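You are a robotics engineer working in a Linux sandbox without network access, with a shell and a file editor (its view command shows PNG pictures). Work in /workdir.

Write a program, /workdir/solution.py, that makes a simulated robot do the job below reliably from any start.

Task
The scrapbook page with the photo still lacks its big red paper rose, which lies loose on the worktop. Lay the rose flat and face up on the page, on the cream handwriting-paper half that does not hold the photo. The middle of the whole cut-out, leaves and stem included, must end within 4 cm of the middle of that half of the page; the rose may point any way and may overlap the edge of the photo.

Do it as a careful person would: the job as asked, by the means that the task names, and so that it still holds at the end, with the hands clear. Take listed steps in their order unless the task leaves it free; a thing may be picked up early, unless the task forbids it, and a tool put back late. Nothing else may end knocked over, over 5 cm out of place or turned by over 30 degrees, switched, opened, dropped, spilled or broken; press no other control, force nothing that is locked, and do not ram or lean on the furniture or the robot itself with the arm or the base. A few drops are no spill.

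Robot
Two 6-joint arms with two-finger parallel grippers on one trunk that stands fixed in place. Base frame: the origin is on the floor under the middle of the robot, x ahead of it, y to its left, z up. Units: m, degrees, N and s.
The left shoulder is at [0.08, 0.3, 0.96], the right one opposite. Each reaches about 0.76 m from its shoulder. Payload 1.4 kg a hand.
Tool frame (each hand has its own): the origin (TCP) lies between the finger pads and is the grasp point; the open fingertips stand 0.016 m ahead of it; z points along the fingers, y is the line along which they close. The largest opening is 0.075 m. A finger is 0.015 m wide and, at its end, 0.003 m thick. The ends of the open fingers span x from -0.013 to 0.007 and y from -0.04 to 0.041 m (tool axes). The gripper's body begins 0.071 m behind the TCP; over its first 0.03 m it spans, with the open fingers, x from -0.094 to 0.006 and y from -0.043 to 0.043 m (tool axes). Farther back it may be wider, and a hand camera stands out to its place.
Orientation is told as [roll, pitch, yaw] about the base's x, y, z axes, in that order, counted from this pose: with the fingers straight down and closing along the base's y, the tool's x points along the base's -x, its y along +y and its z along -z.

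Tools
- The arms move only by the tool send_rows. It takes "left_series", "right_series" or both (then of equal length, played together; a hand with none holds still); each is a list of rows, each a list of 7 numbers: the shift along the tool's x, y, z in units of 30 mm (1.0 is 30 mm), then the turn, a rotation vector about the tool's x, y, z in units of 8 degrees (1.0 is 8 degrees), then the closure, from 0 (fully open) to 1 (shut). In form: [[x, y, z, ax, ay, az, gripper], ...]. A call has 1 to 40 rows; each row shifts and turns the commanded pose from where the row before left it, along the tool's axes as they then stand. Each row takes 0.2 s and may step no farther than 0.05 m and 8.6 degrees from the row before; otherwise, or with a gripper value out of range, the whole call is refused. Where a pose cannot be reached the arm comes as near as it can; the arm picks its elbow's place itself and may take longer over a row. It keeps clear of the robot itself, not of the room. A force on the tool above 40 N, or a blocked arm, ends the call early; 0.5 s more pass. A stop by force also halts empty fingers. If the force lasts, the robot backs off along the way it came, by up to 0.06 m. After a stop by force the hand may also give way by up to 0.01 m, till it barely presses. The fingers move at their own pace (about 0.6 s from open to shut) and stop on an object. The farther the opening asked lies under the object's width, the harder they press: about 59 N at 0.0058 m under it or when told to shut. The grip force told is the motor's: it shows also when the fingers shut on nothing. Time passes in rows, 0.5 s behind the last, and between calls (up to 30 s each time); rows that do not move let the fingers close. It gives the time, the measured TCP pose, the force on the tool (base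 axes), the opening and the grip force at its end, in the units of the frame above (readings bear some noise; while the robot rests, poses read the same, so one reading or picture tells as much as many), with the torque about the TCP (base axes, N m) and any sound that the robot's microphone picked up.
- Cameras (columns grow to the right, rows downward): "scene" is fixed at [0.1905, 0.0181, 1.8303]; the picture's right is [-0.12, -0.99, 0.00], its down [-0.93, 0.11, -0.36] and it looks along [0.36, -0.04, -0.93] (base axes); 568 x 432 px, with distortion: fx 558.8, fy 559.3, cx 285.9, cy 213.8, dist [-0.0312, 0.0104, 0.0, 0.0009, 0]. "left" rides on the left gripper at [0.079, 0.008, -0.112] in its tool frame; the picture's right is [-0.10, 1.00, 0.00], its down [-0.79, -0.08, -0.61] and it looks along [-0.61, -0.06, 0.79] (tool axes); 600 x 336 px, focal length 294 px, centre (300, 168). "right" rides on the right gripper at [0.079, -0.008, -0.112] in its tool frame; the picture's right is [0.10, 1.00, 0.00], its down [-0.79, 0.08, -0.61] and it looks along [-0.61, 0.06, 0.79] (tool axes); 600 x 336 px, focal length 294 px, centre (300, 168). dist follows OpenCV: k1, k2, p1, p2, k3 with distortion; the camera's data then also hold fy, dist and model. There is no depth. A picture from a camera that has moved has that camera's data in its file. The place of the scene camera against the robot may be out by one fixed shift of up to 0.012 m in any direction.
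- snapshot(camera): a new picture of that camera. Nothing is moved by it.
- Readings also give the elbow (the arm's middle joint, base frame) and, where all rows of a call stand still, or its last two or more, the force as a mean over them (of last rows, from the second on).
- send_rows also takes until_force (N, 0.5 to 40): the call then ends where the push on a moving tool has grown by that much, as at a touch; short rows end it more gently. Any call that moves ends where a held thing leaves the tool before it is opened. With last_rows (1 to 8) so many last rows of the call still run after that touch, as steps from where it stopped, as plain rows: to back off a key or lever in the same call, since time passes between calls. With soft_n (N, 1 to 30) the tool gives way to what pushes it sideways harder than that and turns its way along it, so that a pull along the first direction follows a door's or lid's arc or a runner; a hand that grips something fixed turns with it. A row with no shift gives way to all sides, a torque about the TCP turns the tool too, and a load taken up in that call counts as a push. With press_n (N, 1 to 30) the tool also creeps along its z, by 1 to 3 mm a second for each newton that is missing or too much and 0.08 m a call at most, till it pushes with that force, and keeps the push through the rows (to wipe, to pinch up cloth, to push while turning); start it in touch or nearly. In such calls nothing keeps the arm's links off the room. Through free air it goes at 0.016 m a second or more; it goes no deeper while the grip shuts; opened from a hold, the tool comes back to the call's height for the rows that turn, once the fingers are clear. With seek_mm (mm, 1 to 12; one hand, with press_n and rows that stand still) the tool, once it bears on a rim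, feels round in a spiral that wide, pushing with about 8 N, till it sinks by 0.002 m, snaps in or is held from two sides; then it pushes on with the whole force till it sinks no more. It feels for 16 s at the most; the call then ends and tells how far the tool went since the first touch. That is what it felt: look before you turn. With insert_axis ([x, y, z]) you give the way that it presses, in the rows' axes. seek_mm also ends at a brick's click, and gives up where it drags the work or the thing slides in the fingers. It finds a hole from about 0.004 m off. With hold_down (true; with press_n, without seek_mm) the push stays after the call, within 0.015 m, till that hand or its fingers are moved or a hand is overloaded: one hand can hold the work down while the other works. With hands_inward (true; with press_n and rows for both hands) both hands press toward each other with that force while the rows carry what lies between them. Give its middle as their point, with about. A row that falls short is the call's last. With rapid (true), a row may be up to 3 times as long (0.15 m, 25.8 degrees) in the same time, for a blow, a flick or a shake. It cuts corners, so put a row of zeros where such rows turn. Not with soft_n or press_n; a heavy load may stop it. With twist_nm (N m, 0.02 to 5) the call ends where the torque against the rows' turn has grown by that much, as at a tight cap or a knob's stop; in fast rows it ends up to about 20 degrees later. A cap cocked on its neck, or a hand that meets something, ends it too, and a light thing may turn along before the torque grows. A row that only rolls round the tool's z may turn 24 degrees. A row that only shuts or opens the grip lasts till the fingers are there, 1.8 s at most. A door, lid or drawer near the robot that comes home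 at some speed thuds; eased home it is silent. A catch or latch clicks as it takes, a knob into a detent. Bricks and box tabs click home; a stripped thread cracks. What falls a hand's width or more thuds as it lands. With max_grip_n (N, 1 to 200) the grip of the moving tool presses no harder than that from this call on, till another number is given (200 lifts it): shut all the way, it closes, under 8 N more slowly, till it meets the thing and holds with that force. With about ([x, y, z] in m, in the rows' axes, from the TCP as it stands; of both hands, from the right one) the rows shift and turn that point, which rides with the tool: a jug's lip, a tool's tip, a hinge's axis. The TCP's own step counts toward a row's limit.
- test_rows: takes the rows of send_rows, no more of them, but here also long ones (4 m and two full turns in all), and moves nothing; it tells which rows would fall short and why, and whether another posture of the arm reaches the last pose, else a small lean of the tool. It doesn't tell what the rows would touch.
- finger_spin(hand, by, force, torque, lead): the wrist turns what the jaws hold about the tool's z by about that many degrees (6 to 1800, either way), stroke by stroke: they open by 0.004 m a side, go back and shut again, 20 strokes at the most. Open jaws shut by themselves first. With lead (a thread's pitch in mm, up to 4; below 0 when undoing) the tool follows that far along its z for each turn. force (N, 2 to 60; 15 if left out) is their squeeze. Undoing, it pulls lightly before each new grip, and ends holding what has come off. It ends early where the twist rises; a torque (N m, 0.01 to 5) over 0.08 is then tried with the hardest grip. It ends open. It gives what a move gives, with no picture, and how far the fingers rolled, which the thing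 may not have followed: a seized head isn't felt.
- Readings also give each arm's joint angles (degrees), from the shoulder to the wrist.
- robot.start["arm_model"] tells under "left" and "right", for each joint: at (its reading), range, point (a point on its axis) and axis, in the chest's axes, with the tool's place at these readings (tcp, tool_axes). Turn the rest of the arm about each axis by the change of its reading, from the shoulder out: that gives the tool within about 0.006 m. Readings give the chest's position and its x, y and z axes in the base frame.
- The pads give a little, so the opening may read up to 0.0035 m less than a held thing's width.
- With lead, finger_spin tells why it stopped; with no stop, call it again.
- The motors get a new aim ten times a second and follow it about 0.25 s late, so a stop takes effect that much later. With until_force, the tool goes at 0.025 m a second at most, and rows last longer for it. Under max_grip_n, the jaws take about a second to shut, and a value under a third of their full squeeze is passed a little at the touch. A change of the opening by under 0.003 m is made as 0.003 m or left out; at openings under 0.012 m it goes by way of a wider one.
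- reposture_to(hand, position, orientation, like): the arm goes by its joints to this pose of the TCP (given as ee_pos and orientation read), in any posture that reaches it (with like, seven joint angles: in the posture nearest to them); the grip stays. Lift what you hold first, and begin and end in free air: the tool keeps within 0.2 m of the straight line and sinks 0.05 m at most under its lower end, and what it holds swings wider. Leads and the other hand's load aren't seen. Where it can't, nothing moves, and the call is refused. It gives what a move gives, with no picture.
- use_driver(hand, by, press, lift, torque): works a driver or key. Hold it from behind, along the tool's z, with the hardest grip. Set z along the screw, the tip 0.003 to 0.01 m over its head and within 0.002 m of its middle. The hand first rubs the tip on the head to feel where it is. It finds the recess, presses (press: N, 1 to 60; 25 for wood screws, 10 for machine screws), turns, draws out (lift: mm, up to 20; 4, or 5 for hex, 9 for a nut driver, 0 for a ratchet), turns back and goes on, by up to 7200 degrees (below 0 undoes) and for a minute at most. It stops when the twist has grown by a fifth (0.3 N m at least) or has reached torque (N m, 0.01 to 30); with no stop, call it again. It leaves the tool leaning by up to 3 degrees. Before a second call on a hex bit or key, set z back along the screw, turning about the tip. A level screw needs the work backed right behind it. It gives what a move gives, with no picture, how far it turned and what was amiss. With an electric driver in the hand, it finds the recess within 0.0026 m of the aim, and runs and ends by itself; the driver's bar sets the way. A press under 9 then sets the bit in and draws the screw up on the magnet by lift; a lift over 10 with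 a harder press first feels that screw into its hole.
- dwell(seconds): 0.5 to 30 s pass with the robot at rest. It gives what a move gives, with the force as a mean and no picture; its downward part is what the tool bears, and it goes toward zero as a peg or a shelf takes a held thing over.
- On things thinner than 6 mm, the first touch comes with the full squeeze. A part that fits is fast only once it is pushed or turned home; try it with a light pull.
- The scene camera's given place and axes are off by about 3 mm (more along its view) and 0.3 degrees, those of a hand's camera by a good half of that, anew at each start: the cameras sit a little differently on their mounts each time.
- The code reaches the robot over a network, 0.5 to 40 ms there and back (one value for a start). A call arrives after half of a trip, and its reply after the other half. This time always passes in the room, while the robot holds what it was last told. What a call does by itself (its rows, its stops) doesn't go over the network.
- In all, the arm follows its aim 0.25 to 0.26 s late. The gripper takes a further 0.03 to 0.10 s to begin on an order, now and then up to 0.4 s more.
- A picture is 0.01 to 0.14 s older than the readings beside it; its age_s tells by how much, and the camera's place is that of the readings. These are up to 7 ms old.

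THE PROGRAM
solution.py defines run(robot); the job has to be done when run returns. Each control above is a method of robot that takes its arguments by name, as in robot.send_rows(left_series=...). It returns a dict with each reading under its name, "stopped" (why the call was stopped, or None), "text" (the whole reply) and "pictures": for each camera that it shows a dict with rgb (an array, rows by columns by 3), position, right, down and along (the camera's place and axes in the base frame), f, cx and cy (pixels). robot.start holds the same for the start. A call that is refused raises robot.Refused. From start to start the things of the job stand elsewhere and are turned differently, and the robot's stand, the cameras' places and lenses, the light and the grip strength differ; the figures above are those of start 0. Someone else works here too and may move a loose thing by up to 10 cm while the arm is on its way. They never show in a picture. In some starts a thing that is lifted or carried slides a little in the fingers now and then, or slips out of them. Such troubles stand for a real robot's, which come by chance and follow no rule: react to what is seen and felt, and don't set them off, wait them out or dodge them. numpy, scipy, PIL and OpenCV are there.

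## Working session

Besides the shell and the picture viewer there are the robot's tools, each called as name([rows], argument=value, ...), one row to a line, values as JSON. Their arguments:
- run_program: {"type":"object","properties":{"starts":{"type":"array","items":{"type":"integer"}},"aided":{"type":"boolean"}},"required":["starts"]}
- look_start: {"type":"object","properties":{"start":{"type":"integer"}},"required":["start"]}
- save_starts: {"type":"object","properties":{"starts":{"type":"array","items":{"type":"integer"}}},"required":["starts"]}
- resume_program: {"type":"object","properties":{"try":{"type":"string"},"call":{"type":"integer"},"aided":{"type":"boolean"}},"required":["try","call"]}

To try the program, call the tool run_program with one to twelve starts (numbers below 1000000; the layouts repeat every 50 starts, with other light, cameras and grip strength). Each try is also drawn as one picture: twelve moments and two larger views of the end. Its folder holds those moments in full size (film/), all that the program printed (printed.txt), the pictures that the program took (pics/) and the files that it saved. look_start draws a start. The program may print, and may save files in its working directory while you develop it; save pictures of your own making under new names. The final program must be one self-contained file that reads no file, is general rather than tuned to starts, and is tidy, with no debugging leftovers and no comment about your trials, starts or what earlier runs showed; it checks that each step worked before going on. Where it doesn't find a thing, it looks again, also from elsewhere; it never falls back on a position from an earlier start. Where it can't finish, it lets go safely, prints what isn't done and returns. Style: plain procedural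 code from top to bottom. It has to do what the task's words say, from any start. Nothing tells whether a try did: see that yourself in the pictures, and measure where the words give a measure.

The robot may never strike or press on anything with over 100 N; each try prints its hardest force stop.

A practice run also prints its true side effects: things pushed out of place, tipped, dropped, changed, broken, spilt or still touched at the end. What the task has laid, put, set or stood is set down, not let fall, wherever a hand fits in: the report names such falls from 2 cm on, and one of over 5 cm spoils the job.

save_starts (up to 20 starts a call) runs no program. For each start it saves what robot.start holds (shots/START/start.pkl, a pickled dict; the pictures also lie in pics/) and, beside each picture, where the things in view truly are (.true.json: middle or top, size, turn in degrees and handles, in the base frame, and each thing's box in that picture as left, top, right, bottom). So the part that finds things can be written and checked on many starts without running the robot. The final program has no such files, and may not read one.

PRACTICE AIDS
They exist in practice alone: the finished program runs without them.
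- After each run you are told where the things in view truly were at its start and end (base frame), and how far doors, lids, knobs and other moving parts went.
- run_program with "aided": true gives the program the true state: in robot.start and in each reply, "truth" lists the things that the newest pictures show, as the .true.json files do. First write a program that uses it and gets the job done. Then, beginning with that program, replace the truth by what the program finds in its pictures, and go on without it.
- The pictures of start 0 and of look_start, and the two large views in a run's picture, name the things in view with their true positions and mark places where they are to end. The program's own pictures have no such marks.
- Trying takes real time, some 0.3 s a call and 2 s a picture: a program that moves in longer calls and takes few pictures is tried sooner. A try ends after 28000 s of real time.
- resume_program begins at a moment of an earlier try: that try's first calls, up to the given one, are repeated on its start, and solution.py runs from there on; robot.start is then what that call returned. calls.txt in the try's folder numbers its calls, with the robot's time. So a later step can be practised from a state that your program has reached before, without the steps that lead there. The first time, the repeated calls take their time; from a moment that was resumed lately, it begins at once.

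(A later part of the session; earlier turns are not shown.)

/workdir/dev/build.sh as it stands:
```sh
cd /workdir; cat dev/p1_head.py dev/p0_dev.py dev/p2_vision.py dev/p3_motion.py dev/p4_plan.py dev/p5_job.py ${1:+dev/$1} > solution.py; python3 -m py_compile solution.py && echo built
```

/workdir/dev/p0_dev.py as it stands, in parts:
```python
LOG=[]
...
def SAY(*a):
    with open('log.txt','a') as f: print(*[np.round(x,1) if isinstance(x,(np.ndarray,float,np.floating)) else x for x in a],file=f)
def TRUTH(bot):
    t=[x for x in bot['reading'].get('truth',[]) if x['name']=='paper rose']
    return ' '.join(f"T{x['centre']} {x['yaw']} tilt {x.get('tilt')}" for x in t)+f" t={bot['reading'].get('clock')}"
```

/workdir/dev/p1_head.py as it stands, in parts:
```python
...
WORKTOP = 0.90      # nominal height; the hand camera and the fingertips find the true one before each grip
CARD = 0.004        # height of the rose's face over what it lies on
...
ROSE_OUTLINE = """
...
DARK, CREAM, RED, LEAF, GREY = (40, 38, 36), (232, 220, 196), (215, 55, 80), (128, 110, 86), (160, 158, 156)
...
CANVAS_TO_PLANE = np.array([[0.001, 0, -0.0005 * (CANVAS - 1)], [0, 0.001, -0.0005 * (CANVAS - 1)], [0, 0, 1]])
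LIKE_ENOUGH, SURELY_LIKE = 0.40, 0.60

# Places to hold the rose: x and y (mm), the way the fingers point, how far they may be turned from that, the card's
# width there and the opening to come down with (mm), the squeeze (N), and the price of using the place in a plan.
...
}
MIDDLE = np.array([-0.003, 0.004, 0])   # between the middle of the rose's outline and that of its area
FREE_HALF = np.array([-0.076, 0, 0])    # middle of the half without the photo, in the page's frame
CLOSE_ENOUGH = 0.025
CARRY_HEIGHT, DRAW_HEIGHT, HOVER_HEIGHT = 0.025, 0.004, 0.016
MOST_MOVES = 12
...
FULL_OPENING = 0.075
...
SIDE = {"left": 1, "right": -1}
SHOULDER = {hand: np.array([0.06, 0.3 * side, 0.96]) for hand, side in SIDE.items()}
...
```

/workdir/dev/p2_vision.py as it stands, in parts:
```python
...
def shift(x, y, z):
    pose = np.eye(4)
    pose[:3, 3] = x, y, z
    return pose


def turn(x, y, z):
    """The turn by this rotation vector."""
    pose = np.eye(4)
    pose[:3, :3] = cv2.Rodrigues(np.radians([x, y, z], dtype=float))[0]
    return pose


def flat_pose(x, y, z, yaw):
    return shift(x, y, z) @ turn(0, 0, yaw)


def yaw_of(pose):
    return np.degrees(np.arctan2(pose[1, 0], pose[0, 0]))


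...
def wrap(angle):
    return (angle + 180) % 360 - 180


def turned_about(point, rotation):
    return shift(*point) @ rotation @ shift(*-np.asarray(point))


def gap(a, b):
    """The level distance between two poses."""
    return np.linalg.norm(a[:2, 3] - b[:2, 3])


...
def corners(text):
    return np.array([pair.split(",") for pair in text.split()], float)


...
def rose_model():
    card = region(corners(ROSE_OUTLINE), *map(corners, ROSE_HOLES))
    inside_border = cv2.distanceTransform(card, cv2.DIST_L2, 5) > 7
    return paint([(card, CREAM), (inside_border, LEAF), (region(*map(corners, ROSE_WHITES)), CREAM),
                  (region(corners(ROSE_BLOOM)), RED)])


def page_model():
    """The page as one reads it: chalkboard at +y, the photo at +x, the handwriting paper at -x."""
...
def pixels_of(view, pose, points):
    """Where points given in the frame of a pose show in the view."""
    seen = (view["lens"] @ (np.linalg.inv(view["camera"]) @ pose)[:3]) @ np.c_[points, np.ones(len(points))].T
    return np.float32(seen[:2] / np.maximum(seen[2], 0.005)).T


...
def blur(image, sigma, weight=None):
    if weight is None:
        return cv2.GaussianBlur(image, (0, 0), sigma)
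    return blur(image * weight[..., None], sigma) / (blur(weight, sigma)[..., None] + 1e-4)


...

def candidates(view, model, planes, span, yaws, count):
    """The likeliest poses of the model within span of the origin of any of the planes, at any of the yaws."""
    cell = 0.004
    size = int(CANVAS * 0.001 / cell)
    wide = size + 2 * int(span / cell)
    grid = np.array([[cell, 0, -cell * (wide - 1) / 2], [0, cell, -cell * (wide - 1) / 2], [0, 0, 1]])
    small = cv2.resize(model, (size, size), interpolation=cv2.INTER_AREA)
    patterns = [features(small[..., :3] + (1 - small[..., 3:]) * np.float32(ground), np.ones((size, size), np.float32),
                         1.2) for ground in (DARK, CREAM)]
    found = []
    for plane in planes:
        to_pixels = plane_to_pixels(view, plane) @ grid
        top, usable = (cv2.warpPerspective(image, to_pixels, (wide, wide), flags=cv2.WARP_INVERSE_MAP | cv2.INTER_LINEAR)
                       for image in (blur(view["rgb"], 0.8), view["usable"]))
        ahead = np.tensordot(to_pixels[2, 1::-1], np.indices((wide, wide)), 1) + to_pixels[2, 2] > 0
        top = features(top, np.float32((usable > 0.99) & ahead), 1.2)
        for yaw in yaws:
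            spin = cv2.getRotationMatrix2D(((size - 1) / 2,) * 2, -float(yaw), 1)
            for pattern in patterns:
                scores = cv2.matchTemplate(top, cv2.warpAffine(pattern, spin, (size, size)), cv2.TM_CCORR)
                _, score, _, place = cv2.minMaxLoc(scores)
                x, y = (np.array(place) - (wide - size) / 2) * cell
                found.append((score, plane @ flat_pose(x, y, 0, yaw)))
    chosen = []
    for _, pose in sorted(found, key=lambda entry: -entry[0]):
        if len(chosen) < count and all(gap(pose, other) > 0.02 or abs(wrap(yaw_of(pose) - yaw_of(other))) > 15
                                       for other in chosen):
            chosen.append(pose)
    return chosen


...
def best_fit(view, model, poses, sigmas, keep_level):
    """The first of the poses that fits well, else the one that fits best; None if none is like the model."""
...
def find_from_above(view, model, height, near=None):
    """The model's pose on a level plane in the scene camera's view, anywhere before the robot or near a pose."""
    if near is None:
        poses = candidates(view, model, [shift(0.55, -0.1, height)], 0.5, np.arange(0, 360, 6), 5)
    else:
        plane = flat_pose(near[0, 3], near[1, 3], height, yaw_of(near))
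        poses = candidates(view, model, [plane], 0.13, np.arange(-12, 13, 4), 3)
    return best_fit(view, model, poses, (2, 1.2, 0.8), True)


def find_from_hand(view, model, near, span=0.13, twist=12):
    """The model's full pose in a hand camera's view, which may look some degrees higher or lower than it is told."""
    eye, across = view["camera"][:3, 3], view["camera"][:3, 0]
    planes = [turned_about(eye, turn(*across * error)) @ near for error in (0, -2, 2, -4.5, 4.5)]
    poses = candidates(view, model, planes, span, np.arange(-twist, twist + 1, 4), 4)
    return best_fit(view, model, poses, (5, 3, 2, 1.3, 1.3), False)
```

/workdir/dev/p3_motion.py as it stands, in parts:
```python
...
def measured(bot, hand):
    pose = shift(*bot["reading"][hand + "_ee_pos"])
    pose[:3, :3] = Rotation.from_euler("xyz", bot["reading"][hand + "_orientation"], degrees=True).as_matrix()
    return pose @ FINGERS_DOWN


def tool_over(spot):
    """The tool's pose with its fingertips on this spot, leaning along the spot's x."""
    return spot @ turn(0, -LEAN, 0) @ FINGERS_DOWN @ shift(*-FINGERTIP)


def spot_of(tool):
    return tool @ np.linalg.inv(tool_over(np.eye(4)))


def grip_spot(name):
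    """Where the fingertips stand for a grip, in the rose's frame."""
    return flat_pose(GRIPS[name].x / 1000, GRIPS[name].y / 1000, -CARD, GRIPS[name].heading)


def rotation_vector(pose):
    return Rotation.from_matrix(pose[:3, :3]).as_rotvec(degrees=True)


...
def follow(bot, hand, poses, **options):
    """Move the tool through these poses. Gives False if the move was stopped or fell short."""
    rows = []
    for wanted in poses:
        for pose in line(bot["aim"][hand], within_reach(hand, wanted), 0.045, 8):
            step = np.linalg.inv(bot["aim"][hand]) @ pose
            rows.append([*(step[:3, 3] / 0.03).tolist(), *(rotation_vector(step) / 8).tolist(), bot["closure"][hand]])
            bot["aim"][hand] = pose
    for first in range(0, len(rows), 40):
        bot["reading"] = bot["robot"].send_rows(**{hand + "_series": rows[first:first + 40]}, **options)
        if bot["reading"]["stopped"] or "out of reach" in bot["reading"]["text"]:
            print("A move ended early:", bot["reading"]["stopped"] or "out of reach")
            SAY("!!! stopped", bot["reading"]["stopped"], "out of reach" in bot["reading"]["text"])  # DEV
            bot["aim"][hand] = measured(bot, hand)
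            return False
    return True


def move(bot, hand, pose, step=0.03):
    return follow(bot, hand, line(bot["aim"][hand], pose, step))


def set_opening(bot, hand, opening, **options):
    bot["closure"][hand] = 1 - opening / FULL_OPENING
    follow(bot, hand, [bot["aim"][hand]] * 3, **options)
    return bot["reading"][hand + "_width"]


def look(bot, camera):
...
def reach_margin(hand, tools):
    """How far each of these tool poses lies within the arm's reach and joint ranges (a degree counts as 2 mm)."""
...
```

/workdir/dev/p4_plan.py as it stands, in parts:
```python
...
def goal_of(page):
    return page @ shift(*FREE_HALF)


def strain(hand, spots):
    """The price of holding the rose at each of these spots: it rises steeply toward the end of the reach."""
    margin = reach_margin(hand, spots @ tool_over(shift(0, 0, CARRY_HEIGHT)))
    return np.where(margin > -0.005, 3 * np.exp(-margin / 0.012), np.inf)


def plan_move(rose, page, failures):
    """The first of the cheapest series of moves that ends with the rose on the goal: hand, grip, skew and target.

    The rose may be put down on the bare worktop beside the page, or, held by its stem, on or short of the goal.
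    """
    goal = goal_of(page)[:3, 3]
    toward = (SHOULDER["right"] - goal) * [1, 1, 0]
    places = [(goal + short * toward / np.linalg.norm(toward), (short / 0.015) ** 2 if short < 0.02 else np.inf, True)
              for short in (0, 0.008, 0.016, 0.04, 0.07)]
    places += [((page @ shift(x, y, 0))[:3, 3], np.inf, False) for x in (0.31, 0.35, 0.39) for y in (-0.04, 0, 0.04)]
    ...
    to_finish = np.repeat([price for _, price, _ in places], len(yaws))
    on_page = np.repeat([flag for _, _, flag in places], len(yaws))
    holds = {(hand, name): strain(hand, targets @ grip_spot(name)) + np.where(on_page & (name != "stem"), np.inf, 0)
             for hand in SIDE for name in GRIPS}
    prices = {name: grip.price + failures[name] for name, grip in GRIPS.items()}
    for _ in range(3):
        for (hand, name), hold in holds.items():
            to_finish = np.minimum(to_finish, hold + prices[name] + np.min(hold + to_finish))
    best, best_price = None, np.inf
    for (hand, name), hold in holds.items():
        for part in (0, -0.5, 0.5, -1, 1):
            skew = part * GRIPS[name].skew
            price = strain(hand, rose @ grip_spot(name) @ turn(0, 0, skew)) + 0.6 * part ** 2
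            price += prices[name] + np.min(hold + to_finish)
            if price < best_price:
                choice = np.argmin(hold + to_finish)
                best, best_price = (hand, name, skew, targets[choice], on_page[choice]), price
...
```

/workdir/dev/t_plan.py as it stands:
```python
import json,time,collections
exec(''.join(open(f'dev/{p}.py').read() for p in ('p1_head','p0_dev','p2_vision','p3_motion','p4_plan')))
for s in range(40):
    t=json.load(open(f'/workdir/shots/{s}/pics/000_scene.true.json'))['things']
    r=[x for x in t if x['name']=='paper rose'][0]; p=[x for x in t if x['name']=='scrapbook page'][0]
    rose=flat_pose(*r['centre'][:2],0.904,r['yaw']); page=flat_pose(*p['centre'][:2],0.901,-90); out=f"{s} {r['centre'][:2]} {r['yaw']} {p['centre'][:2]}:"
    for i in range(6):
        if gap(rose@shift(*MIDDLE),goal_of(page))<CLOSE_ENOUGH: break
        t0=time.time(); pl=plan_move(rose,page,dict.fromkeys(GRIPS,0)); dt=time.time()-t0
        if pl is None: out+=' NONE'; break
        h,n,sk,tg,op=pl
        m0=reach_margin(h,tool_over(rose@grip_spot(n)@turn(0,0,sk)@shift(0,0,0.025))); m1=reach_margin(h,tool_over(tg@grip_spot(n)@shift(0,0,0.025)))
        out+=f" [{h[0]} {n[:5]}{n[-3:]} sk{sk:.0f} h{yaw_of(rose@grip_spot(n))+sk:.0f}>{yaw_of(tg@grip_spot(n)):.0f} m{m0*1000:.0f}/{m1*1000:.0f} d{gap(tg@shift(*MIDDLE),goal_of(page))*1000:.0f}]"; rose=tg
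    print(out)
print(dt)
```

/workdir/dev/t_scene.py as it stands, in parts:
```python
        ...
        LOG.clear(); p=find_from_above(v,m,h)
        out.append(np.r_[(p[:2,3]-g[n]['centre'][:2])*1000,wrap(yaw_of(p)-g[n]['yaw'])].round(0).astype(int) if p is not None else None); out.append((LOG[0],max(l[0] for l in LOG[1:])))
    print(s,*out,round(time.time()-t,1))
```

```bash
cd /workdir; export OMP_NUM_THREADS=1 OPENBLAS_NUM_THREADS=1
python3 - <<'E'
s=open('dev/p1_head.py').read()
a=s.index('# Places to hold the rose'); b=s.index('MIDDLE =')
s=s[:a]+'''# Places with parallel edges to hold the rose by: x and y (mm), the way the fingers point, the card's width there and
# the opening to come down with (mm), the squeeze (N), and the price of using the place in a plan.
Grip = namedtuple("Grip", "x y heading width opening force price")
GRIPS = {
    "stem": Grip(-31.2, -115, 100.5, 7, 28, 20, 1.0),
    "thorn from its tip": Grip(-11, -46.8, 195, 5, 20, 10, 1.5),
    "thorn from its root": Grip(-12.5, -47.3, 16, 5, 20, 10, 1.5),
    "top leaf": Grip(31, 102, 230, 30, 46, 7, 2.2),
    "low leaves from above": Grip(-50, -86, 294, 55, 72, 7, 2.5),
    "low leaves from below": Grip(-49, -86, 114, 55, 72, 7, 2.5),
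    "left leaves": Grip(-67.5, -76, 38, 53, 70, 7, 2.5),
}
'''+s[b:]
s=s.replace('LIKE_ENOUGH, SURELY_LIKE = 0.40, 0.60','LIKE_ENOUGH, SURELY_LIKE = 0.42, 0.60')
open('dev/p1_head.py','w').write(s)

s=open('dev/p2_vision.py').read()
def rep(a,b):
    global s
    assert a in s,a
    s=s.replace(a,b)
rep('def candidates(view, model, planes, span, yaws, count):','def candidates(view, model, planes, span, twist, sigma):')
rep('"""The likeliest poses of the model within span of the origin of any of the planes, at any of the yaws."""','"""The four likeliest poses of the model on any of the planes, within span and twist of the plane\'s origin."""')
rep('''                         1.2) for ground in (DARK, CREAM)]''','''                         sigma) * blur(small[..., 3], 1)[..., None] for ground in (DARK, CREAM)]''')
rep('& ahead), 1.2)','& ahead), sigma)')
rep('for yaw in yaws:','for yaw in range(-twist, twist + 1, 4):')
rep('''        if len(chosen) < count and all(gap(pose, other) > 0.02 or abs(wrap(yaw_of(pose) - yaw_of(other))) > 15
                                       for other in chosen):''','''        if len(chosen) < 4 and all(gap(pose, other) > 0.012 or abs(wrap(yaw_of(pose) - yaw_of(other))) > 6
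                                   for other in chosen):''')
rep('[shift(0.55, -0.1, height)], 0.5, np.arange(0, 360, 6), 5)','[shift(0.55, -0.1, height)], 0.5, 180, 0.6)')
rep('[plane], 0.13, np.arange(-12, 13, 4), 3)','[plane], 0.13, 20, 0.6)')
rep('''    poses = candidates(view, model, planes, span, np.arange(-twist, twist + 1, 4), 4)
    return best_fit(view, model, poses, (5, 3, 2, 1.3, 1.3), False)''','''    return best_fit(view, model, [near] + candidates(view, model, planes, span, twist, 1.0), (5, 3, 2, 1.3, 1.3), False)''')
open('dev/p2_vision.py','w').write(s)

s=open('dev/p3_motion.py').read()
rep('''SAY("!!! stopped", bot["reading"]["stopped"], "out of reach" in bot["reading"]["text"])''','''SAY("!!! stopped", bot["reading"]["stopped"], [l for l in bot["reading"]["text"].split("\\n") if "out of reach" in l], bot["reading"][hand + "_joint angles"], len(rows))''')
open('dev/p3_motion.py','w').write(s)

s=open('dev/p4_plan.py').read()
rep('margin > -0.005','margin > -0.035')
a=s.index('    best, best_price = None')
s=s[:a]+'''    totals = {(hand, name): strain(hand, rose @ grip_spot(name)) + prices[name] + hold + to_finish
              for (hand, name), hold in holds.items()}
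    hand, name = min(totals, key=lambda key: totals[key].min())
    choice = totals[hand, name].argmin()
    return (hand, name, targets[choice], on_page[choice]) if np.isfinite(totals[hand, name][choice]) else None
'''
rep('hand, grip, skew and target.','hand, grip and target.')
open('dev/p4_plan.py','w').write(s)
E
cat > dev/p5_job.py <<'E'


# ---------------------------------------------------------------- looking

def park(bot, hand, far=False):
    """Lift the hand straight up and take it out of the scene camera's way."""
    aim = bot["aim"][hand]
    move(bot, hand, shift(0, 0, max(0, WORKTOP + 0.07 - aim[2, 3])) @ aim, 0.02)
    x, y, heading = (0.2, 0.66, 70) if far else (0.36, 0.52, 30)
    move(bot, hand, tool_over(flat_pose(x, y * SIDE[hand], WORKTOP + 0.1, heading * SIDE[hand])), 0.04)


def view_from_over_worktop(bot, hand):
    """A hand camera's view of its side of the worktop, and the place in the middle of that view."""
    spot = flat_pose(0.36, 0.25 * SIDE[hand], WORKTOP + 0.13, -15 * SIDE[hand])
    move(bot, hand, tool_over(spot @ turn(0, 25, 0)), 0.04)
    view = look(bot, hand)
    park(bot, hand)
    return view, spot @ shift(0.2, 0, -0.13)


def survey(bot):
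    """The poses of the rose and the page, each None if no camera finds it."""
    found = {"rose": None, "page": None}
    for attempt, camera in enumerate(("scene", "scene", "right", "left")):
        LOG.clear()  # DEV
        if attempt == 1:
            for hand in SIDE:
                park(bot, hand, far=True)
        view, middle = (look(bot, camera), None) if camera == "scene" else view_from_over_worktop(bot, camera)
        for name, height in (("rose", WORKTOP + CARD), ("page", WORKTOP)):
            if found[name] is None:
                pose = (find_from_above(view, bot[name], height) if camera == "scene"
                        else find_from_hand(view, bot[name], middle, 0.25, 180))
                if pose is not None:
                    found[name] = flat_pose(pose[0, 3], pose[1, 3], height, yaw_of(pose))
                    if name == "rose":
                        hide_rose(view, pose)
        SAY("survey", camera, *[None if p is None else np.r_[p[:2, 3] * 1000, yaw_of(p)] for p in found.values()], LOG, TRUTH(bot))  # DEV
        if all(pose is not None for pose in found.values()):
            break
    return found["rose"], found["page"]


def hide_rose(view, rose):
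    outline = corners(ROSE_OUTLINE) / 1000 @ np.eye(2, 3)
    cv2.fillPoly(view["usable"], [np.int32(pixels_of(view, rose, outline))], 0)


# ---------------------------------------------------------------- handling the rose

def offset(bot, hand, spot):
    """Where the fingertips are, in the frame of a spot."""
    return (np.linalg.inv(spot) @ spot_of(measured(bot, hand)))[:3, 3]


def hover_pose(hand, spot):
    """The tool's pose just over a spot, leaning a little more where that is needed to reach it; else None."""
    for extra in (0, 2, 4, 6):
        tool = tool_over(spot @ shift(0, 0, HOVER_HEIGHT) @ turn(0, -extra, 0))
        if reach_margin(hand, tool) > 0.004:
            return tool
    return None


def approach(bot, hand, rose, place):
    """Come down to just over a place on the rose, following the rose till it lies still. Gives its pose, or None."""
    whole_in_view = shift(min(0, np.linalg.inv(place)[0, 3]) - 0.03, 0, 0.06)
    low = False
    for _ in range(8):
        tool = hover_pose(hand, rose @ place) if low else tool_over(rose @ place @ whole_in_view)
        if tool is None or not move(bot, hand, tool, 0.015 if low else 0.035):
            return None
        LOG.clear()  # DEV
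        seen = find_from_hand(look(bot, hand), bot["rose"], rose)
        if seen is None: SAY("   not seen", low, LOG, TRUTH(bot))  # DEV
        if seen is None and not low:
            return None
        change = np.inf if seen is None else np.linalg.norm(((seen - rose) @ place)[:3, 3])
        if seen is not None: SAY("   low" if low else "   high", "chg", change * 1000, "tip", offset(bot, hand, seen @ place) * 1000, "tilt", rotation_vector(seen @ turn(0, 0, -yaw_of(seen)))[:2], LOG, TRUTH(bot))  # DEV
        if low and change < 0.006:
            return seen
        rose, low = rose if seen is None else seen, change < 0.035
    return None


def land(bot, hand, spot):
    """Lower the fingertips onto the spot in small steps. Gives False if they come to stand on the card."""
    before = np.inf
    trace = []  # DEV
    for _ in range(16):
        x, y, z = offset(bot, hand, spot)
        trace.append(np.round(np.r_[x, y, z, (np.linalg.inv(spot) @ spot_of(bot["aim"][hand]))[2, 3]] * 1000, 1).tolist())  # DEV
        down = z < -0.002 or (z < 0.0025 and before - z < 0.0008)
        if down or (np.linalg.inv(spot) @ spot_of(bot["aim"][hand]))[2, 3] < -0.012:
            break
        before, steer = z, 0.5 if z > CARD + 0.001 else 0
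        step = spot[:3, :3] @ [-steer * x, -steer * y, -0.004 if z > 0.008 else -0.0025]
        if not move(bot, hand, shift(*step) @ bot["aim"][hand]):
            return False
    SAY("   land", trace[0], "..", *trace[-4:], bot["reading"][hand + "_ft_force"])  # DEV
    return z < 0.0025 and move(bot, hand, shift(0, 0, 0.003) @ bot["aim"][hand])


def holds(bot, hand, name):
    """Whether the fingers are shut on something as wide as the card is at this grip."""
    width = 1000 * bot["reading"][hand + "_width"]
    return bot["closure"][hand] == 1 and max(2, GRIPS[name].width - 6) < width < GRIPS[name].width + 4


def take_hold(bot, hand, name, rose):
    """Pinch the rose at one of the grips. Gives its pose as the hand's camera sees it, or None if it isn't held."""
    bot["closure"][hand] = 1 - GRIPS[name].opening / 1000 / FULL_OPENING
    rose = approach(bot, hand, rose, grip_spot(name))
    if rose is None or not land(bot, hand, rose @ grip_spot(name)):
        return None
    set_opening(bot, hand, 0, max_grip_n=GRIPS[name].force)
    SAY("   closed", bot["reading"][hand + "_width"] * 1000, offset(bot, hand, rose @ grip_spot(name)) * 1000)  # DEV
    return rose if holds(bot, hand, name) else None


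def bearing(hand, pose):
    x, y, _ = pose[:3, 3] - SHOULDER[hand]
    return np.degrees(np.arctan2(y, x))


def slanted(hand, spot, slant):
    """A level spot as the arm's readings have it: they are off by a slant that turns with the arm's bearing."""
    return turned_about(spot[:3, 3], turn(*turn(0, 0, bearing(hand, spot))[:3, :3] @ slant)) @ spot


def bring(bot, hand, name, rose, target, onto_page):
    """Carry or draw the held rose to just over the target. Gives whether it is still held there."""
    tips = spot_of(measured(bot, hand))
    level, place = flat_pose(*tips[:3, 3], yaw_of(tips)), grip_spot(name)
    slant = rotation_vector(turn(0, 0, -bearing(hand, level)) @ rose @ turn(0, 0, bearing(hand, level) - yaw_of(rose)))
    lift = shift(0, 0, CARRY_HEIGHT) @ turn(0, -1.5, 0) if name == "stem" else shift(0, 0, DRAW_HEIGHT)
    lift = lift @ np.linalg.inv(slanted(hand, level, slant)) @ tips
    if not move(bot, hand, tool_over(slanted(hand, level, slant) @ lift), 0.008) or not holds(bot, hand, name):
        return False
    SAY("   lifted", offset(bot, hand, level) * 1000)  # DEV

    start = level @ np.linalg.inv(place)
    way, swing = (target - start)[:3, 3] * [1, 1, 0], yaw_of(target @ place) - yaw_of(level)
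    parts = np.linspace(0, 1, int(max(np.linalg.norm(way) / 0.015, abs(swing) / 3.5)) + 3)[1:]
    spots = [shift(*way * (1 - (1 - part) ** 1.5)) @ start @ turn(0, 0, swing * part) @ place for part in parts]
    if not follow(bot, hand, [tool_over(slanted(hand, spot, slant) @ lift) for spot in spots]):
        return False
    SAY("   brought", bot["reading"][hand + "_width"] * 1000, offset(bot, hand, spots[-1]) * 1000)  # DEV

    if onto_page and holds(bot, hand, name):
        LOG.clear()  # DEV
        height = WORKTOP + CARD + offset(bot, hand, spots[-1])[2]
        seen = find_from_above(look(bot, "scene"), bot["rose"], height, target)
        if seen is not None:
            x, y, _, _ = (target - seen) @ [*MIDDLE, 1]
            SAY("   over goal", np.r_[x, y] * 1000, wrap(yaw_of(seen) - yaw_of(target)), LOG, TRUTH(bot))  # DEV
            move(bot, hand, shift(x, y, 0) @ bot["aim"][hand], 0.012)
    return holds(bot, hand, name)


def set_down(bot, hand):
    """Lower the hand in small steps till it sinks no more."""
    heights = [measured(bot, hand)[2, 3]]
    trace = []  # DEV
    while len(heights) < 20 and move(bot, hand, shift(0, 0, -0.003) @ bot["aim"][hand]):
        heights.append(measured(bot, hand)[2, 3])
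        trace.append(np.round(np.r_[heights[-1] - WORKTOP, heights[-1] - bot["aim"][hand][2, 3]] * 1000, 1).tolist())  # DEV
        if len(heights) > 2 and heights[-3] - heights[-1] < 0.0015 and heights[-1] - bot["aim"][hand][2, 3] > 0.008:
            break
    SAY("   set down", *trace[-6:])  # DEV
    move(bot, hand, shift(0, 0, 0.005) @ bot["aim"][hand])


def let_go(bot, hand, name):
    """Set down what is held, open the fingers a little and take the hand away."""
    if bot["closure"][hand] == 1:
        if bot["reading"][hand + "_width"] > 0.002:
            set_down(bot, hand)
        set_opening(bot, hand, GRIPS[name].opening / 1000, max_grip_n=200)
    park(bot, hand)


# ---------------------------------------------------------------- the job

def run(robot):
    bot = {"robot": robot, "reading": robot.start, "closure": dict.fromkeys(SIDE, 0.0),
           "rose": rose_model(), "page": page_model()}
    bot["aim"] = {hand: measured(bot, hand) for hand in SIDE}
    for hand in SIDE:
        park(bot, hand)

    failures = dict.fromkeys(GRIPS, 0)
    for moves in range(MOST_MOVES + 1):
        rose, page = survey(bot)
        if rose is None or page is None:
            print("Not done: no camera finds the", "rose." if rose is None else "page.")
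            return
        miss = gap(rose @ shift(*MIDDLE), goal_of(page))
        if miss < CLOSE_ENOUGH:
            SAY("DONE", miss * 1000, "moves", moves)  # DEV
            print(f"Done: the rose lies {1000 * miss:.0f} mm from the middle of the page's free half.")
            return
        plan = plan_move(rose, page, failures)
        if plan is None or moves == MOST_MOVES:
            print(f"Not done: the rose is {1000 * miss:.0f} mm from its place, and no hand gets it there.")
            return

        hand, name, target, onto_page = plan
        SAY("DO", hand, name, "heading", yaw_of(rose @ grip_spot(name)), "to", target[:2, 3] * 1000, yaw_of(target), onto_page)  # DEV
        rose = take_hold(bot, hand, name, rose)
        if rose is None or not bring(bot, hand, name, rose, target, onto_page):
            print(f"The {hand} hand missed or lost the rose at its {name}; looking again.")
            SAY("   FAILED", bot["reading"][hand + "_width"] * 1000, TRUTH(bot))  # DEV
            failures[name] += 1
        let_go(bot, hand, name)
E
sh dev/build.sh; sed -i 's/h,n,sk,tg,op=pl/h,n,tg,op=pl; sk=0/; s/{n\[:5\]}{n\[-3:\]} sk{sk:.0f}/{n[:5]}{n[-5:]}/' dev/t_plan.py; python3 dev/t_plan.py; cd dev; sed -i 's/max(l\[0\] for l in LOG\[1:\])/len(LOG)/' t_scene.py; python3 t_scene.py | awk '{printf "%s%s",$0,(NR%2?" | ":"\n")}'
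```

```text
built
0 [0.621, -0.231] -83.0 [0.57, 0.1]: [r stemstem h18>55 m109/42 d0]
1 [0.566, -0.35] 95.0 [0.57, 0.05]: [r top l leaf h-35>30 m97/106 d428] [r thorns tip h-5>55 m115/89 d428] [r stemstem h-40>50 m82/72 d0]
2 [0.539, -0.241] -16.0 [0.57, 0.1]: [r thorn root h0>-44 m110/98 d466] [r stemstem h41>55 m102/42 d0]
3 [0.5, -0.385] 81.0 [0.57, 0.05]: [r thorns tip h-84>55 m22/89 d428] [r stemstem h-40>50 m82/72 d0]
4 [0.503, -0.264] 117.0 [0.52, 0.05]: [r thorns tip h-48>65 m65/87 d388] [r stemstem h-30>55 m91/106 d0]
5 [0.564, -0.319] 33.0 [0.57, 0.05]: [r thorn root h49>-44 m32/100 d426] [r stemstem h41>50 m100/72 d0]
6 [0.553, -0.363] 109.0 [0.57, 0.05]: [r thorns tip h-56>55 m27/89 d428] [r stemstem h-40>50 m82/72 d0]
7 [0.471, -0.377] -110.0 [0.52, 0.0]: [r stemstem h-9>41 m51/127 d0]
8 [0.559, -0.33] -84.0 [0.57, 0.05]: [r stemstem h17>50 m80/72 d0]
9 [0.52, -0.291] 140.0 [0.52, 0.05]: [r thorns tip h-25>65 m97/87 d388] [r stemstem h-30>55 m91/106 d0]
10 [0.577, -0.32] 167.0 [0.62, 0.05]: [r thorns tip h2>55 m81/69 d428] [r stemstem h-40>50 m77/37 d0]
11 [0.517, -0.339] 178.0 [0.52, 0.0]: [r thorns tip h13>45 m121/91 d468] [r stemstem h-49>41 m87/127 d0]
12 [0.532, -0.296] -50.0 [0.52, 0.05]: [r stemstem h51>55 m80/106 d0]
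13 [0.53, -0.187] 109.0 [0.57, 0.1]: [r top l leaf h-21>70 m92/33 d388] [l stemstem h-60>-35 m18/115 d0]
14 [0.646, -0.218] -107.0 [0.62, 0.1]: [r stemstem h-6>36 m98/58 d70] [l stemstem h36>-20 m65/124 d0]
15 [0.639, -0.254] -89.0 [0.62, 0.0]: [r stemstem h12>46 m119/63 d0]
16 [0.504, -0.274] 34.0 [0.52, 0.05]: [r thorn root h50>-44 m81/101 d428] [r stemstem h41>55 m100/106 d0]
17 [0.536, -0.411] 171.0 [0.57, 0.0]: [r thorns tip h6>55 m112/87 d388] [r stemstem h-40>50 m85/100 d0]
18 [0.59, -0.318] 83.0 [0.62, 0.05]: [r top l leaf h-47>35 m90/92 d428] [r thorns tip h-0>55 m76/69 d428] [r stemstem h-40>50 m77/37 d0]
19 [0.593, -0.26] -25.0 [0.62, 0.1]: [r stemstem h76>36 m10/58 d70] [l stemstem h36>-20 m65/124 d0]
20 [0.6, -0.356] -116.0 [0.57, 0.0]: [r stemstem h-16>50 m113/100 d0]
21 [0.528, -0.372] -95.0 [0.57, 0.05]: [r stemstem h6>50 m67/72 d0]
22 [0.58, -0.26] 52.0 [0.57, 0.1]: [r low labove h-14>-96 m60/13 d468] [r stemstem h70>55 m27/42 d0]
23 [0.515, -0.294] 130.0 [0.57, 0.05]: [r thorns tip h-35>55 m87/89 d428] [r stemstem h-40>50 m82/72 d0]
24 [0.527, -0.261] 76.0 [0.57, 0.1]: [r top l leaf h-54>70 m59/33 d388] [l stemstem h-60>-35 m18/115 d0]
25 [0.526, -0.213] -153.0 [0.47, 0.15]: [l stemstem h-52>-44 m29/92 d0]
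26 [0.558, -0.329] 168.0 [0.62, 0.05]: [r thorns tip h3>55 m98/69 d428] [r stemstem h-40>50 m77/37 d0]
27 [0.522, -0.312] -105.0 [0.57, 0.05]: [r stemstem h-5>50 m70/72 d0]
28 [0.586, -0.258] 131.0 [0.62, 0.1]: [r thorns tip h-34>60 m18/68 d388] [l stemstem h-35>-20 m14/124 d0]
29 [0.624, -0.369] -37.0 [0.62, 0.05]: [r thorn root h-21>-44 m82/98 d428] [r stemstem h41>50 m100/37 d0]
30 [0.588, -0.304] 108.0 [0.62, 0.05]: [r top l leaf h-22>35 m99/92 d428] [r thorns tip h-0>55 m76/69 d428] [r stemstem h-40>50 m77/37 d0]
31 [0.634, -0.413] 24.0 [0.62, 0.0]: [r low labove h-42>-66 m14/71 d388] [r thorn root h16>-44 m91/100 d388] [r stemstem h41>46 m98/63 d0]
32 [0.615, -0.282] 63.0 [0.57, 0.05]: [r low labove h-3>-96 m13/15 d428] [r stemstem h70>50 m23/72 d0]
33 [0.514, -0.351] -9.0 [0.57, 0.05]: [r thorn root h7>-44 m110/100 d426] [r stemstem h41>50 m100/72 d0]
34 [0.53, -0.32] 146.0 [0.57, 0.05]: [r thorns tip h-19>55 m102/89 d428] [r stemstem h-40>50 m82/72 d0]
35 [0.522, -0.287] 89.0 [0.57, 0.0]: [r top l leaf h-41>30 m95/104 d388] [r thorns tip h-5>55 m116/87 d388] [r stemstem h-40>50 m85/100 d0]
36 [0.465, -0.23] 38.0 [0.52, 0.1]: [r thorn root h54>-39 m90/100 d428] [r stemstem h46>60 m102/74 d0]
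37 [0.618, -0.366] 37.0 [0.62, 0.05]: [r low labove h-29>-61 m28/73 d428] [r thorn root h21>-44 m84/98 d428] [r stemstem h41>50 m100/37 d0]
38 [0.62, -0.298] -114.0 [0.57, 0.05]: [r stemstem h-14>50 m121/72 d0]
39 [0.525, -0.302] -141.0 [0.57, 0.05]: [r stemstem h-40>50 m81/72 d0]
0.016741037368774414
0 [-6  7  0] ((0.79, 1.0), 1) [-7  5  0] ((0.63, 1.0), 1) 1.8 | 1 [2 4 0] ((0.82, 1.0), 1) [2 4 0] ((0.6, 0.99), 4) 2.2
2 [ -4 -13   0] ((0.77, 1.0), 1) [ -4 -15   0] ((0.62, 1.0), 1) 1.9 | 3 [-6  7  0] ((0.81, 1.0), 1) [-7  4  0] ((0.71, 1.0), 1) 2.1
4 [-1 -5  0] ((0.77, 1.0), 1) [-4 -7  0] ((0.64, 1.0), 1) 2.1 | 5 [-2 -4  0] ((0.81, 1.0), 1) [-2 -6  0] ((0.7, 1.0), 1) 2.1
6 [-8  1  0] ((0.79, 1.0), 1) [-9  0  0] ((0.64, 1.0), 1) 2.0 | 7 [-13   0   0] ((0.77, 1.0), 1) [-13  -5   0] ((0.64, 1.0), 1) 2.0
8 [-2  4  0] ((0.74, 1.0), 1) [-4  0  0] ((0.62, 1.0), 1) 2.1 | 9 [-8  7  0] ((0.8, 1.0), 1) [-8  4  0] ((0.66, 1.0), 1) 2.1
10 [  0 -13   0] ((0.84, 1.0), 1) [ -1 -14   0] ((0.68, 1.0), 1) 2.1 | 11 [-19   6  -1] ((0.78, 1.0), 1) [-18   2   0] ((0.67, 1.0), 1) 2.1
12 [-11  -6   0] ((0.71, 1.0), 1) [-12  -9   0] ((0.63, 1.0), 1) 2.0 | 13 [2 2 0] ((0.75, 1.0), 1) [ 4  1 -1] ((0.64, 1.0), 1) 2.1
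14 [7 4 0] ((0.75, 1.0), 1) [7 0 0] ((0.67, 1.0), 1) 2.1 | 15 [-2 -5  0] ((0.76, 1.0), 1) [-1 -7  0] ((0.62, 1.0), 1) 2.1
16 [ 2 17  0] ((0.73, 1.0), 1) [-1 15  0] ((0.65, 1.0), 1) 2.1 | 17 [-7  3  1] ((0.77, 1.0), 1) [-8  0  0] ((0.66, 1.0), 1) 2.1
18 [9 5 0] ((0.76, 1.0), 1) [8 4 0] ((0.65, 1.0), 1) 2.1 | 19 [4 9 0] ((0.79, 1.0), 1) [5 8 0] ((0.67, 1.0), 1) 2.1
20 [5 0 0] ((0.78, 1.0), 1) [ 3 -3  0] ((0.64, 1.0), 1) 2.0 | 21 [-2 -4  1] ((0.81, 1.0), 1) [-3 -5  0] ((0.61, 1.0), 1) 2.0
22 [-7 -8  0] ((0.8, 1.0), 1) [ -8 -10   0] ((0.67, 1.0), 1) 2.0 | 23 [4 8 0] ((0.74, 1.0), 1) [3 5 0] ((0.66, 1.0), 1) 2.1
24 [ 0 -9  0] ((0.71, 1.0), 1) [ -2 -11   0] ((0.63, 1.0), 1) 2.1 | 25 [-7  5  0] ((0.8, 1.0), 1) [-8  3  0] ((0.66, 1.0), 1) 2.0
26 [-6  2  0] ((0.82, 1.0), 1) [-8 -1  0] ((0.71, 1.0), 1) 2.1 | 27 [-3  6  0] ((0.78, 1.0), 1) [-2  3  0] ((0.65, 1.0), 1) 2.0
28 [5 7 0] ((0.77, 1.0), 1) [3 5 0] ((0.67, 1.0), 1) 2.0 | 29 [2 0 0] ((0.78, 1.0), 1) [3 0 0] ((0.64, 1.0), 1) 2.1
30 [12 -1 -1] ((0.74, 1.0), 1) [11 -2  0] ((0.61, 0.93), 1) 2.1 | 31 [7 7 0] ((0.7, 1.0), 1) [7 4 0] ((0.66, 1.0), 1) 2.1
32 [-1 -1  1] ((0.83, 1.0), 1) [-2 -2  0] ((0.66, 1.0), 1) 2.1 | 33 [-5  7  0] ((0.79, 1.0), 1) [-5  5  0] ((0.67, 1.0), 1) 2.2
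34 [ 4 12  0] ((0.7, 1.0), 1) [3 9 0] ((0.65, 1.0), 1) 2.2 | 35 [ 0 -3  0] ((0.79, 1.0), 1) [-2 -4  0] ((0.61, 1.0), 1) 2.2
36 [-5 -3  0] ((0.74, 1.0), 1) [-4 -5  0] ((0.62, 1.0), 1) 2.2 | 37 [-4 11  0] ((0.79, 1.0), 1) [-6  8  0] ((0.65, 1.0), 1) 2.1
38 [4 3 0] ((0.78, 1.0), 1) [4 3 0] ((0.61, 1.0), 1) 2.1 | 39 [-6  0  0] ((0.79, 1.0), 1) [-6 -3  0] ((0.69, 1.0), 1) 2.2
```

```bash
cd /workdir; ls dev runs | head -80; wc -l dev/p*.py; cat dev/build.sh; cat dev/p0_dev.py; cat dev/p1_head.py
```

```text
dev:
al.py
avg.py
build.sh
ex1.py
ex2.py
ex3.py
ex4.py
kin.py
lib.py
mont.py
mv.py
ov.py
ov0.png
ov1.png
p0_dev.py
p1_head.py
p2_vision.py
p3_motion.py
p4_plan.py
p5_job.py
page_avg.png
poly.py
reach.py
rects.pkl
rose_avg.png
rose_sharp.png
syn.pkl
t_c2.py
t_cand.py
t_cover.py
t_foot.py
t_hand.py
t_park.py
t_plan.py
t_reach.py
t_scene.py
t_search.py
t_syn.py
t_syn2.py
v.png

runs:
002_start1
004_start16
005_start16
006_start24
006_start27
006_start9
007_start23
007_start24
007_start33
008_start24
008_start27
008_start35
008_start8
009_start25
010_start25
011_start0
011_start14
011_start18
011_start5
012_start18
012_start24
012_start32
013_start26
013_start33
013_start36
    7 dev/p0_dev.py
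   65 dev/p1_head.py
  238 dev/p2_vision.py
   95 dev/p3_motion.py
   40 dev/p4_plan.py
  216 dev/p5_job.py
   14 dev/poly.py
  675 total
cd /workdir; cat dev/p1_head.py dev/p0_dev.py dev/p2_vision.py dev/p3_motion.py dev/p4_plan.py dev/p5_job.py ${1:+dev/$1} > solution.py; python3 -m py_compile solution.py && echo built
LOG=[]
def NOTE(*a): LOG.append(tuple(np.round(a,2).tolist()))
def SAY(*a):
    with open('log.txt','a') as f: print(*[np.round(x,1) if isinstance(x,(np.ndarray,float,np.floating)) else x for x in a],file=f)
def TRUTH(bot):
    t=[x for x in bot['reading'].get('truth',[]) if x['name']=='paper rose']
    return ' '.join(f"T{x['centre']} {x['yaw']} tilt {x.get('tilt')}" for x in t)+f" t={bot['reading'].get('clock')}"
"""Lay the paper rose on the free half of the scrapbook page.

The rose is a thin card on foam pads, so the fingertips can take it from above. It is carried by its stem. Where the
stem is out of reach or points the wrong way, the rose is first drawn round on the worktop by a lightly held leaf.
Poses are 4x4 matrices in the base frame; lengths are in metres, angles in degrees.
"""
from collections import namedtuple

import cv2
import numpy as np
from scipy.spatial.transform import Rotation

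WORKTOP = 0.90      # nominal height; the hand camera and the fingertips find the true one before each grip
CARD = 0.004        # height of the rose's face over what it lies on

# The rose's shape in mm, about the middle of the cut-out, with the bloom toward +y.
ROSE_OUTLINE = """
    35,129 39,121 46,115 49,106 46,96 39,87 35,80 46,77 50,79 59,79 67,73 70,65 80,67 89,65 95,60 87,53 79,46 82,42
    78,31 57,22 48,13 42,15 41,8 17,4 14,-11 13,-26 6,-36 2,-33 7,-22 8,-11 3,-1 -1,-3 -5,-10 -1,-22 -4,-29 -8,-27
    -8,-20 -10,-15 -18,-35 -23,-44 -24,-51 -16,-45 -8,-44 -6,-48 -13,-51 -23,-59 -28,-70 -23,-75 -20,-87 -30,-87
    -29,-103 -25,-127 -29,-130 -32,-128 -37,-106 -39,-91 -44,-83 -46,-92 -55,-100 -60,-100 -66,-110 -76,-98 -80,-86
    -77,-75 -69,-69 -61,-67 -71,-63 -80,-65 -85,-70 -95,-68 -89,-58 -71,-43 -69,-51 -70,-59 -59,-62 -61,-51 -57,-40
    -40,-30 -39,-42 -40,-54 -52,-66 -46,-70 -35,-68 -33,-55 -31,-40 -37,-22 -49,-22 -59,-24 -61,-32 -72,-38 -76,-26
    -76,-14 -68,-4 -51,0 -50,-3 -53,-8 -44,-11 -49,-2 -56,7 -67,4 -77,7 -83,17 -81,29 -72,40 -59,45 -47,45 -39,41
    -39,38 -25,47 -23,41 -16,52 -16,65 -11,76 1,73 5,77 14,82 13,94 16,108 24,118 32,124"""
ROSE_HOLES = ("-25,28 -21,19 -31,14 -39,4 -40,-6 -44,5 -32,17", "-20,0 -17,-6 -27,-10 -33,-15 -33,-13",
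              "-29,-23 -19,-19 -27,-34")
ROSE_WHITES = ("64,43 79,45 82,42 78,31 57,23 64,36", "56,58 68,65 72,64 61,59", "-55,11 -47,18 -44,4 -40,-8 -43,-10",
               "-14,12 -4,12 -10,4 -11,-4 -15,-6")
ROSE_BLOOM = """15,81 35,78 47,74 53,66 55,54 63,44 64,36 57,25 47,14 41,18 40,9 16,5 1,13 -13,13 -25,34 -15,52 -1,64
    3,74"""
DARK, CREAM, RED, LEAF, GREY = (40, 38, 36), (232, 220, 196), (215, 55, 80), (128, 110, 86), (160, 158, 156)
CANVAS = 360        # a model is a square RGBA picture of that many mm, one pixel each
CANVAS_TO_PLANE = np.array([[0.001, 0, -0.0005 * (CANVAS - 1)], [0, 0.001, -0.0005 * (CANVAS - 1)], [0, 0, 1]])
LIKE_ENOUGH, SURELY_LIKE = 0.42, 0.60

# Places with parallel edges to hold the rose by: x and y (mm), the way the fingers point, the card's width there and
# the opening to come down with (mm), the squeeze (N), and the price of using the place in a plan.
Grip = namedtuple("Grip", "x y heading width opening force price")
GRIPS = {
    "stem": Grip(-31.2, -115, 100.5, 7, 28, 20, 1.0),
    "thorn from its tip": Grip(-11, -46.8, 195, 5, 20, 10, 1.5),
    "thorn from its root": Grip(-12.5, -47.3, 16, 5, 20, 10, 1.5),
    "top leaf": Grip(31, 102, 230, 30, 46, 7, 2.2),
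    "low leaves from above": Grip(-50, -86, 294, 55, 72, 7, 2.5),
    "low leaves from below": Grip(-49, -86, 114, 55, 72, 7, 2.5),
    "left leaves": Grip(-67.5, -76, 38, 53, 70, 7, 2.5),
}
MIDDLE = np.array([-0.003, 0.004, 0])   # between the middle of the rose's outline and that of its area
FREE_HALF = np.array([-0.076, 0, 0])    # middle of the half without the photo, in the page's frame
CLOSE_ENOUGH = 0.025
CARRY_HEIGHT, DRAW_HEIGHT, HOVER_HEIGHT = 0.025, 0.004, 0.016
MOST_MOVES = 12

# The robot.
LEAN = 40           # of the fingers from the vertical: gives reach, and keeps the hand camera off the worktop
FINGERTIP = np.array([0.007, 0, 0.0167])
FULL_OPENING = 0.075
FINGER_HULL = [(x, y, z) for xs, ys, z in (((0.008, -0.006), (-0.002, 0.005), 0.019), ((0.008, -0.05), (-0.002, 0.028), -0.07))
               for x in xs for y in ys]
FINGERS_DOWN = np.diag([-1.0, 1.0, -1.0, 1.0])
SIDE = {"left": 1, "right": -1}
SHOULDER = {hand: np.array([0.06, 0.3 * side, 0.96]) for hand, side in SIDE.items()}
UPPER_ARM, FOREARM, WRIST_LINK = 0.264, 0.2523, 0.0737
WRIST_IN_TOOL = np.array([-0.0415, 0, -0.167, 1])
```

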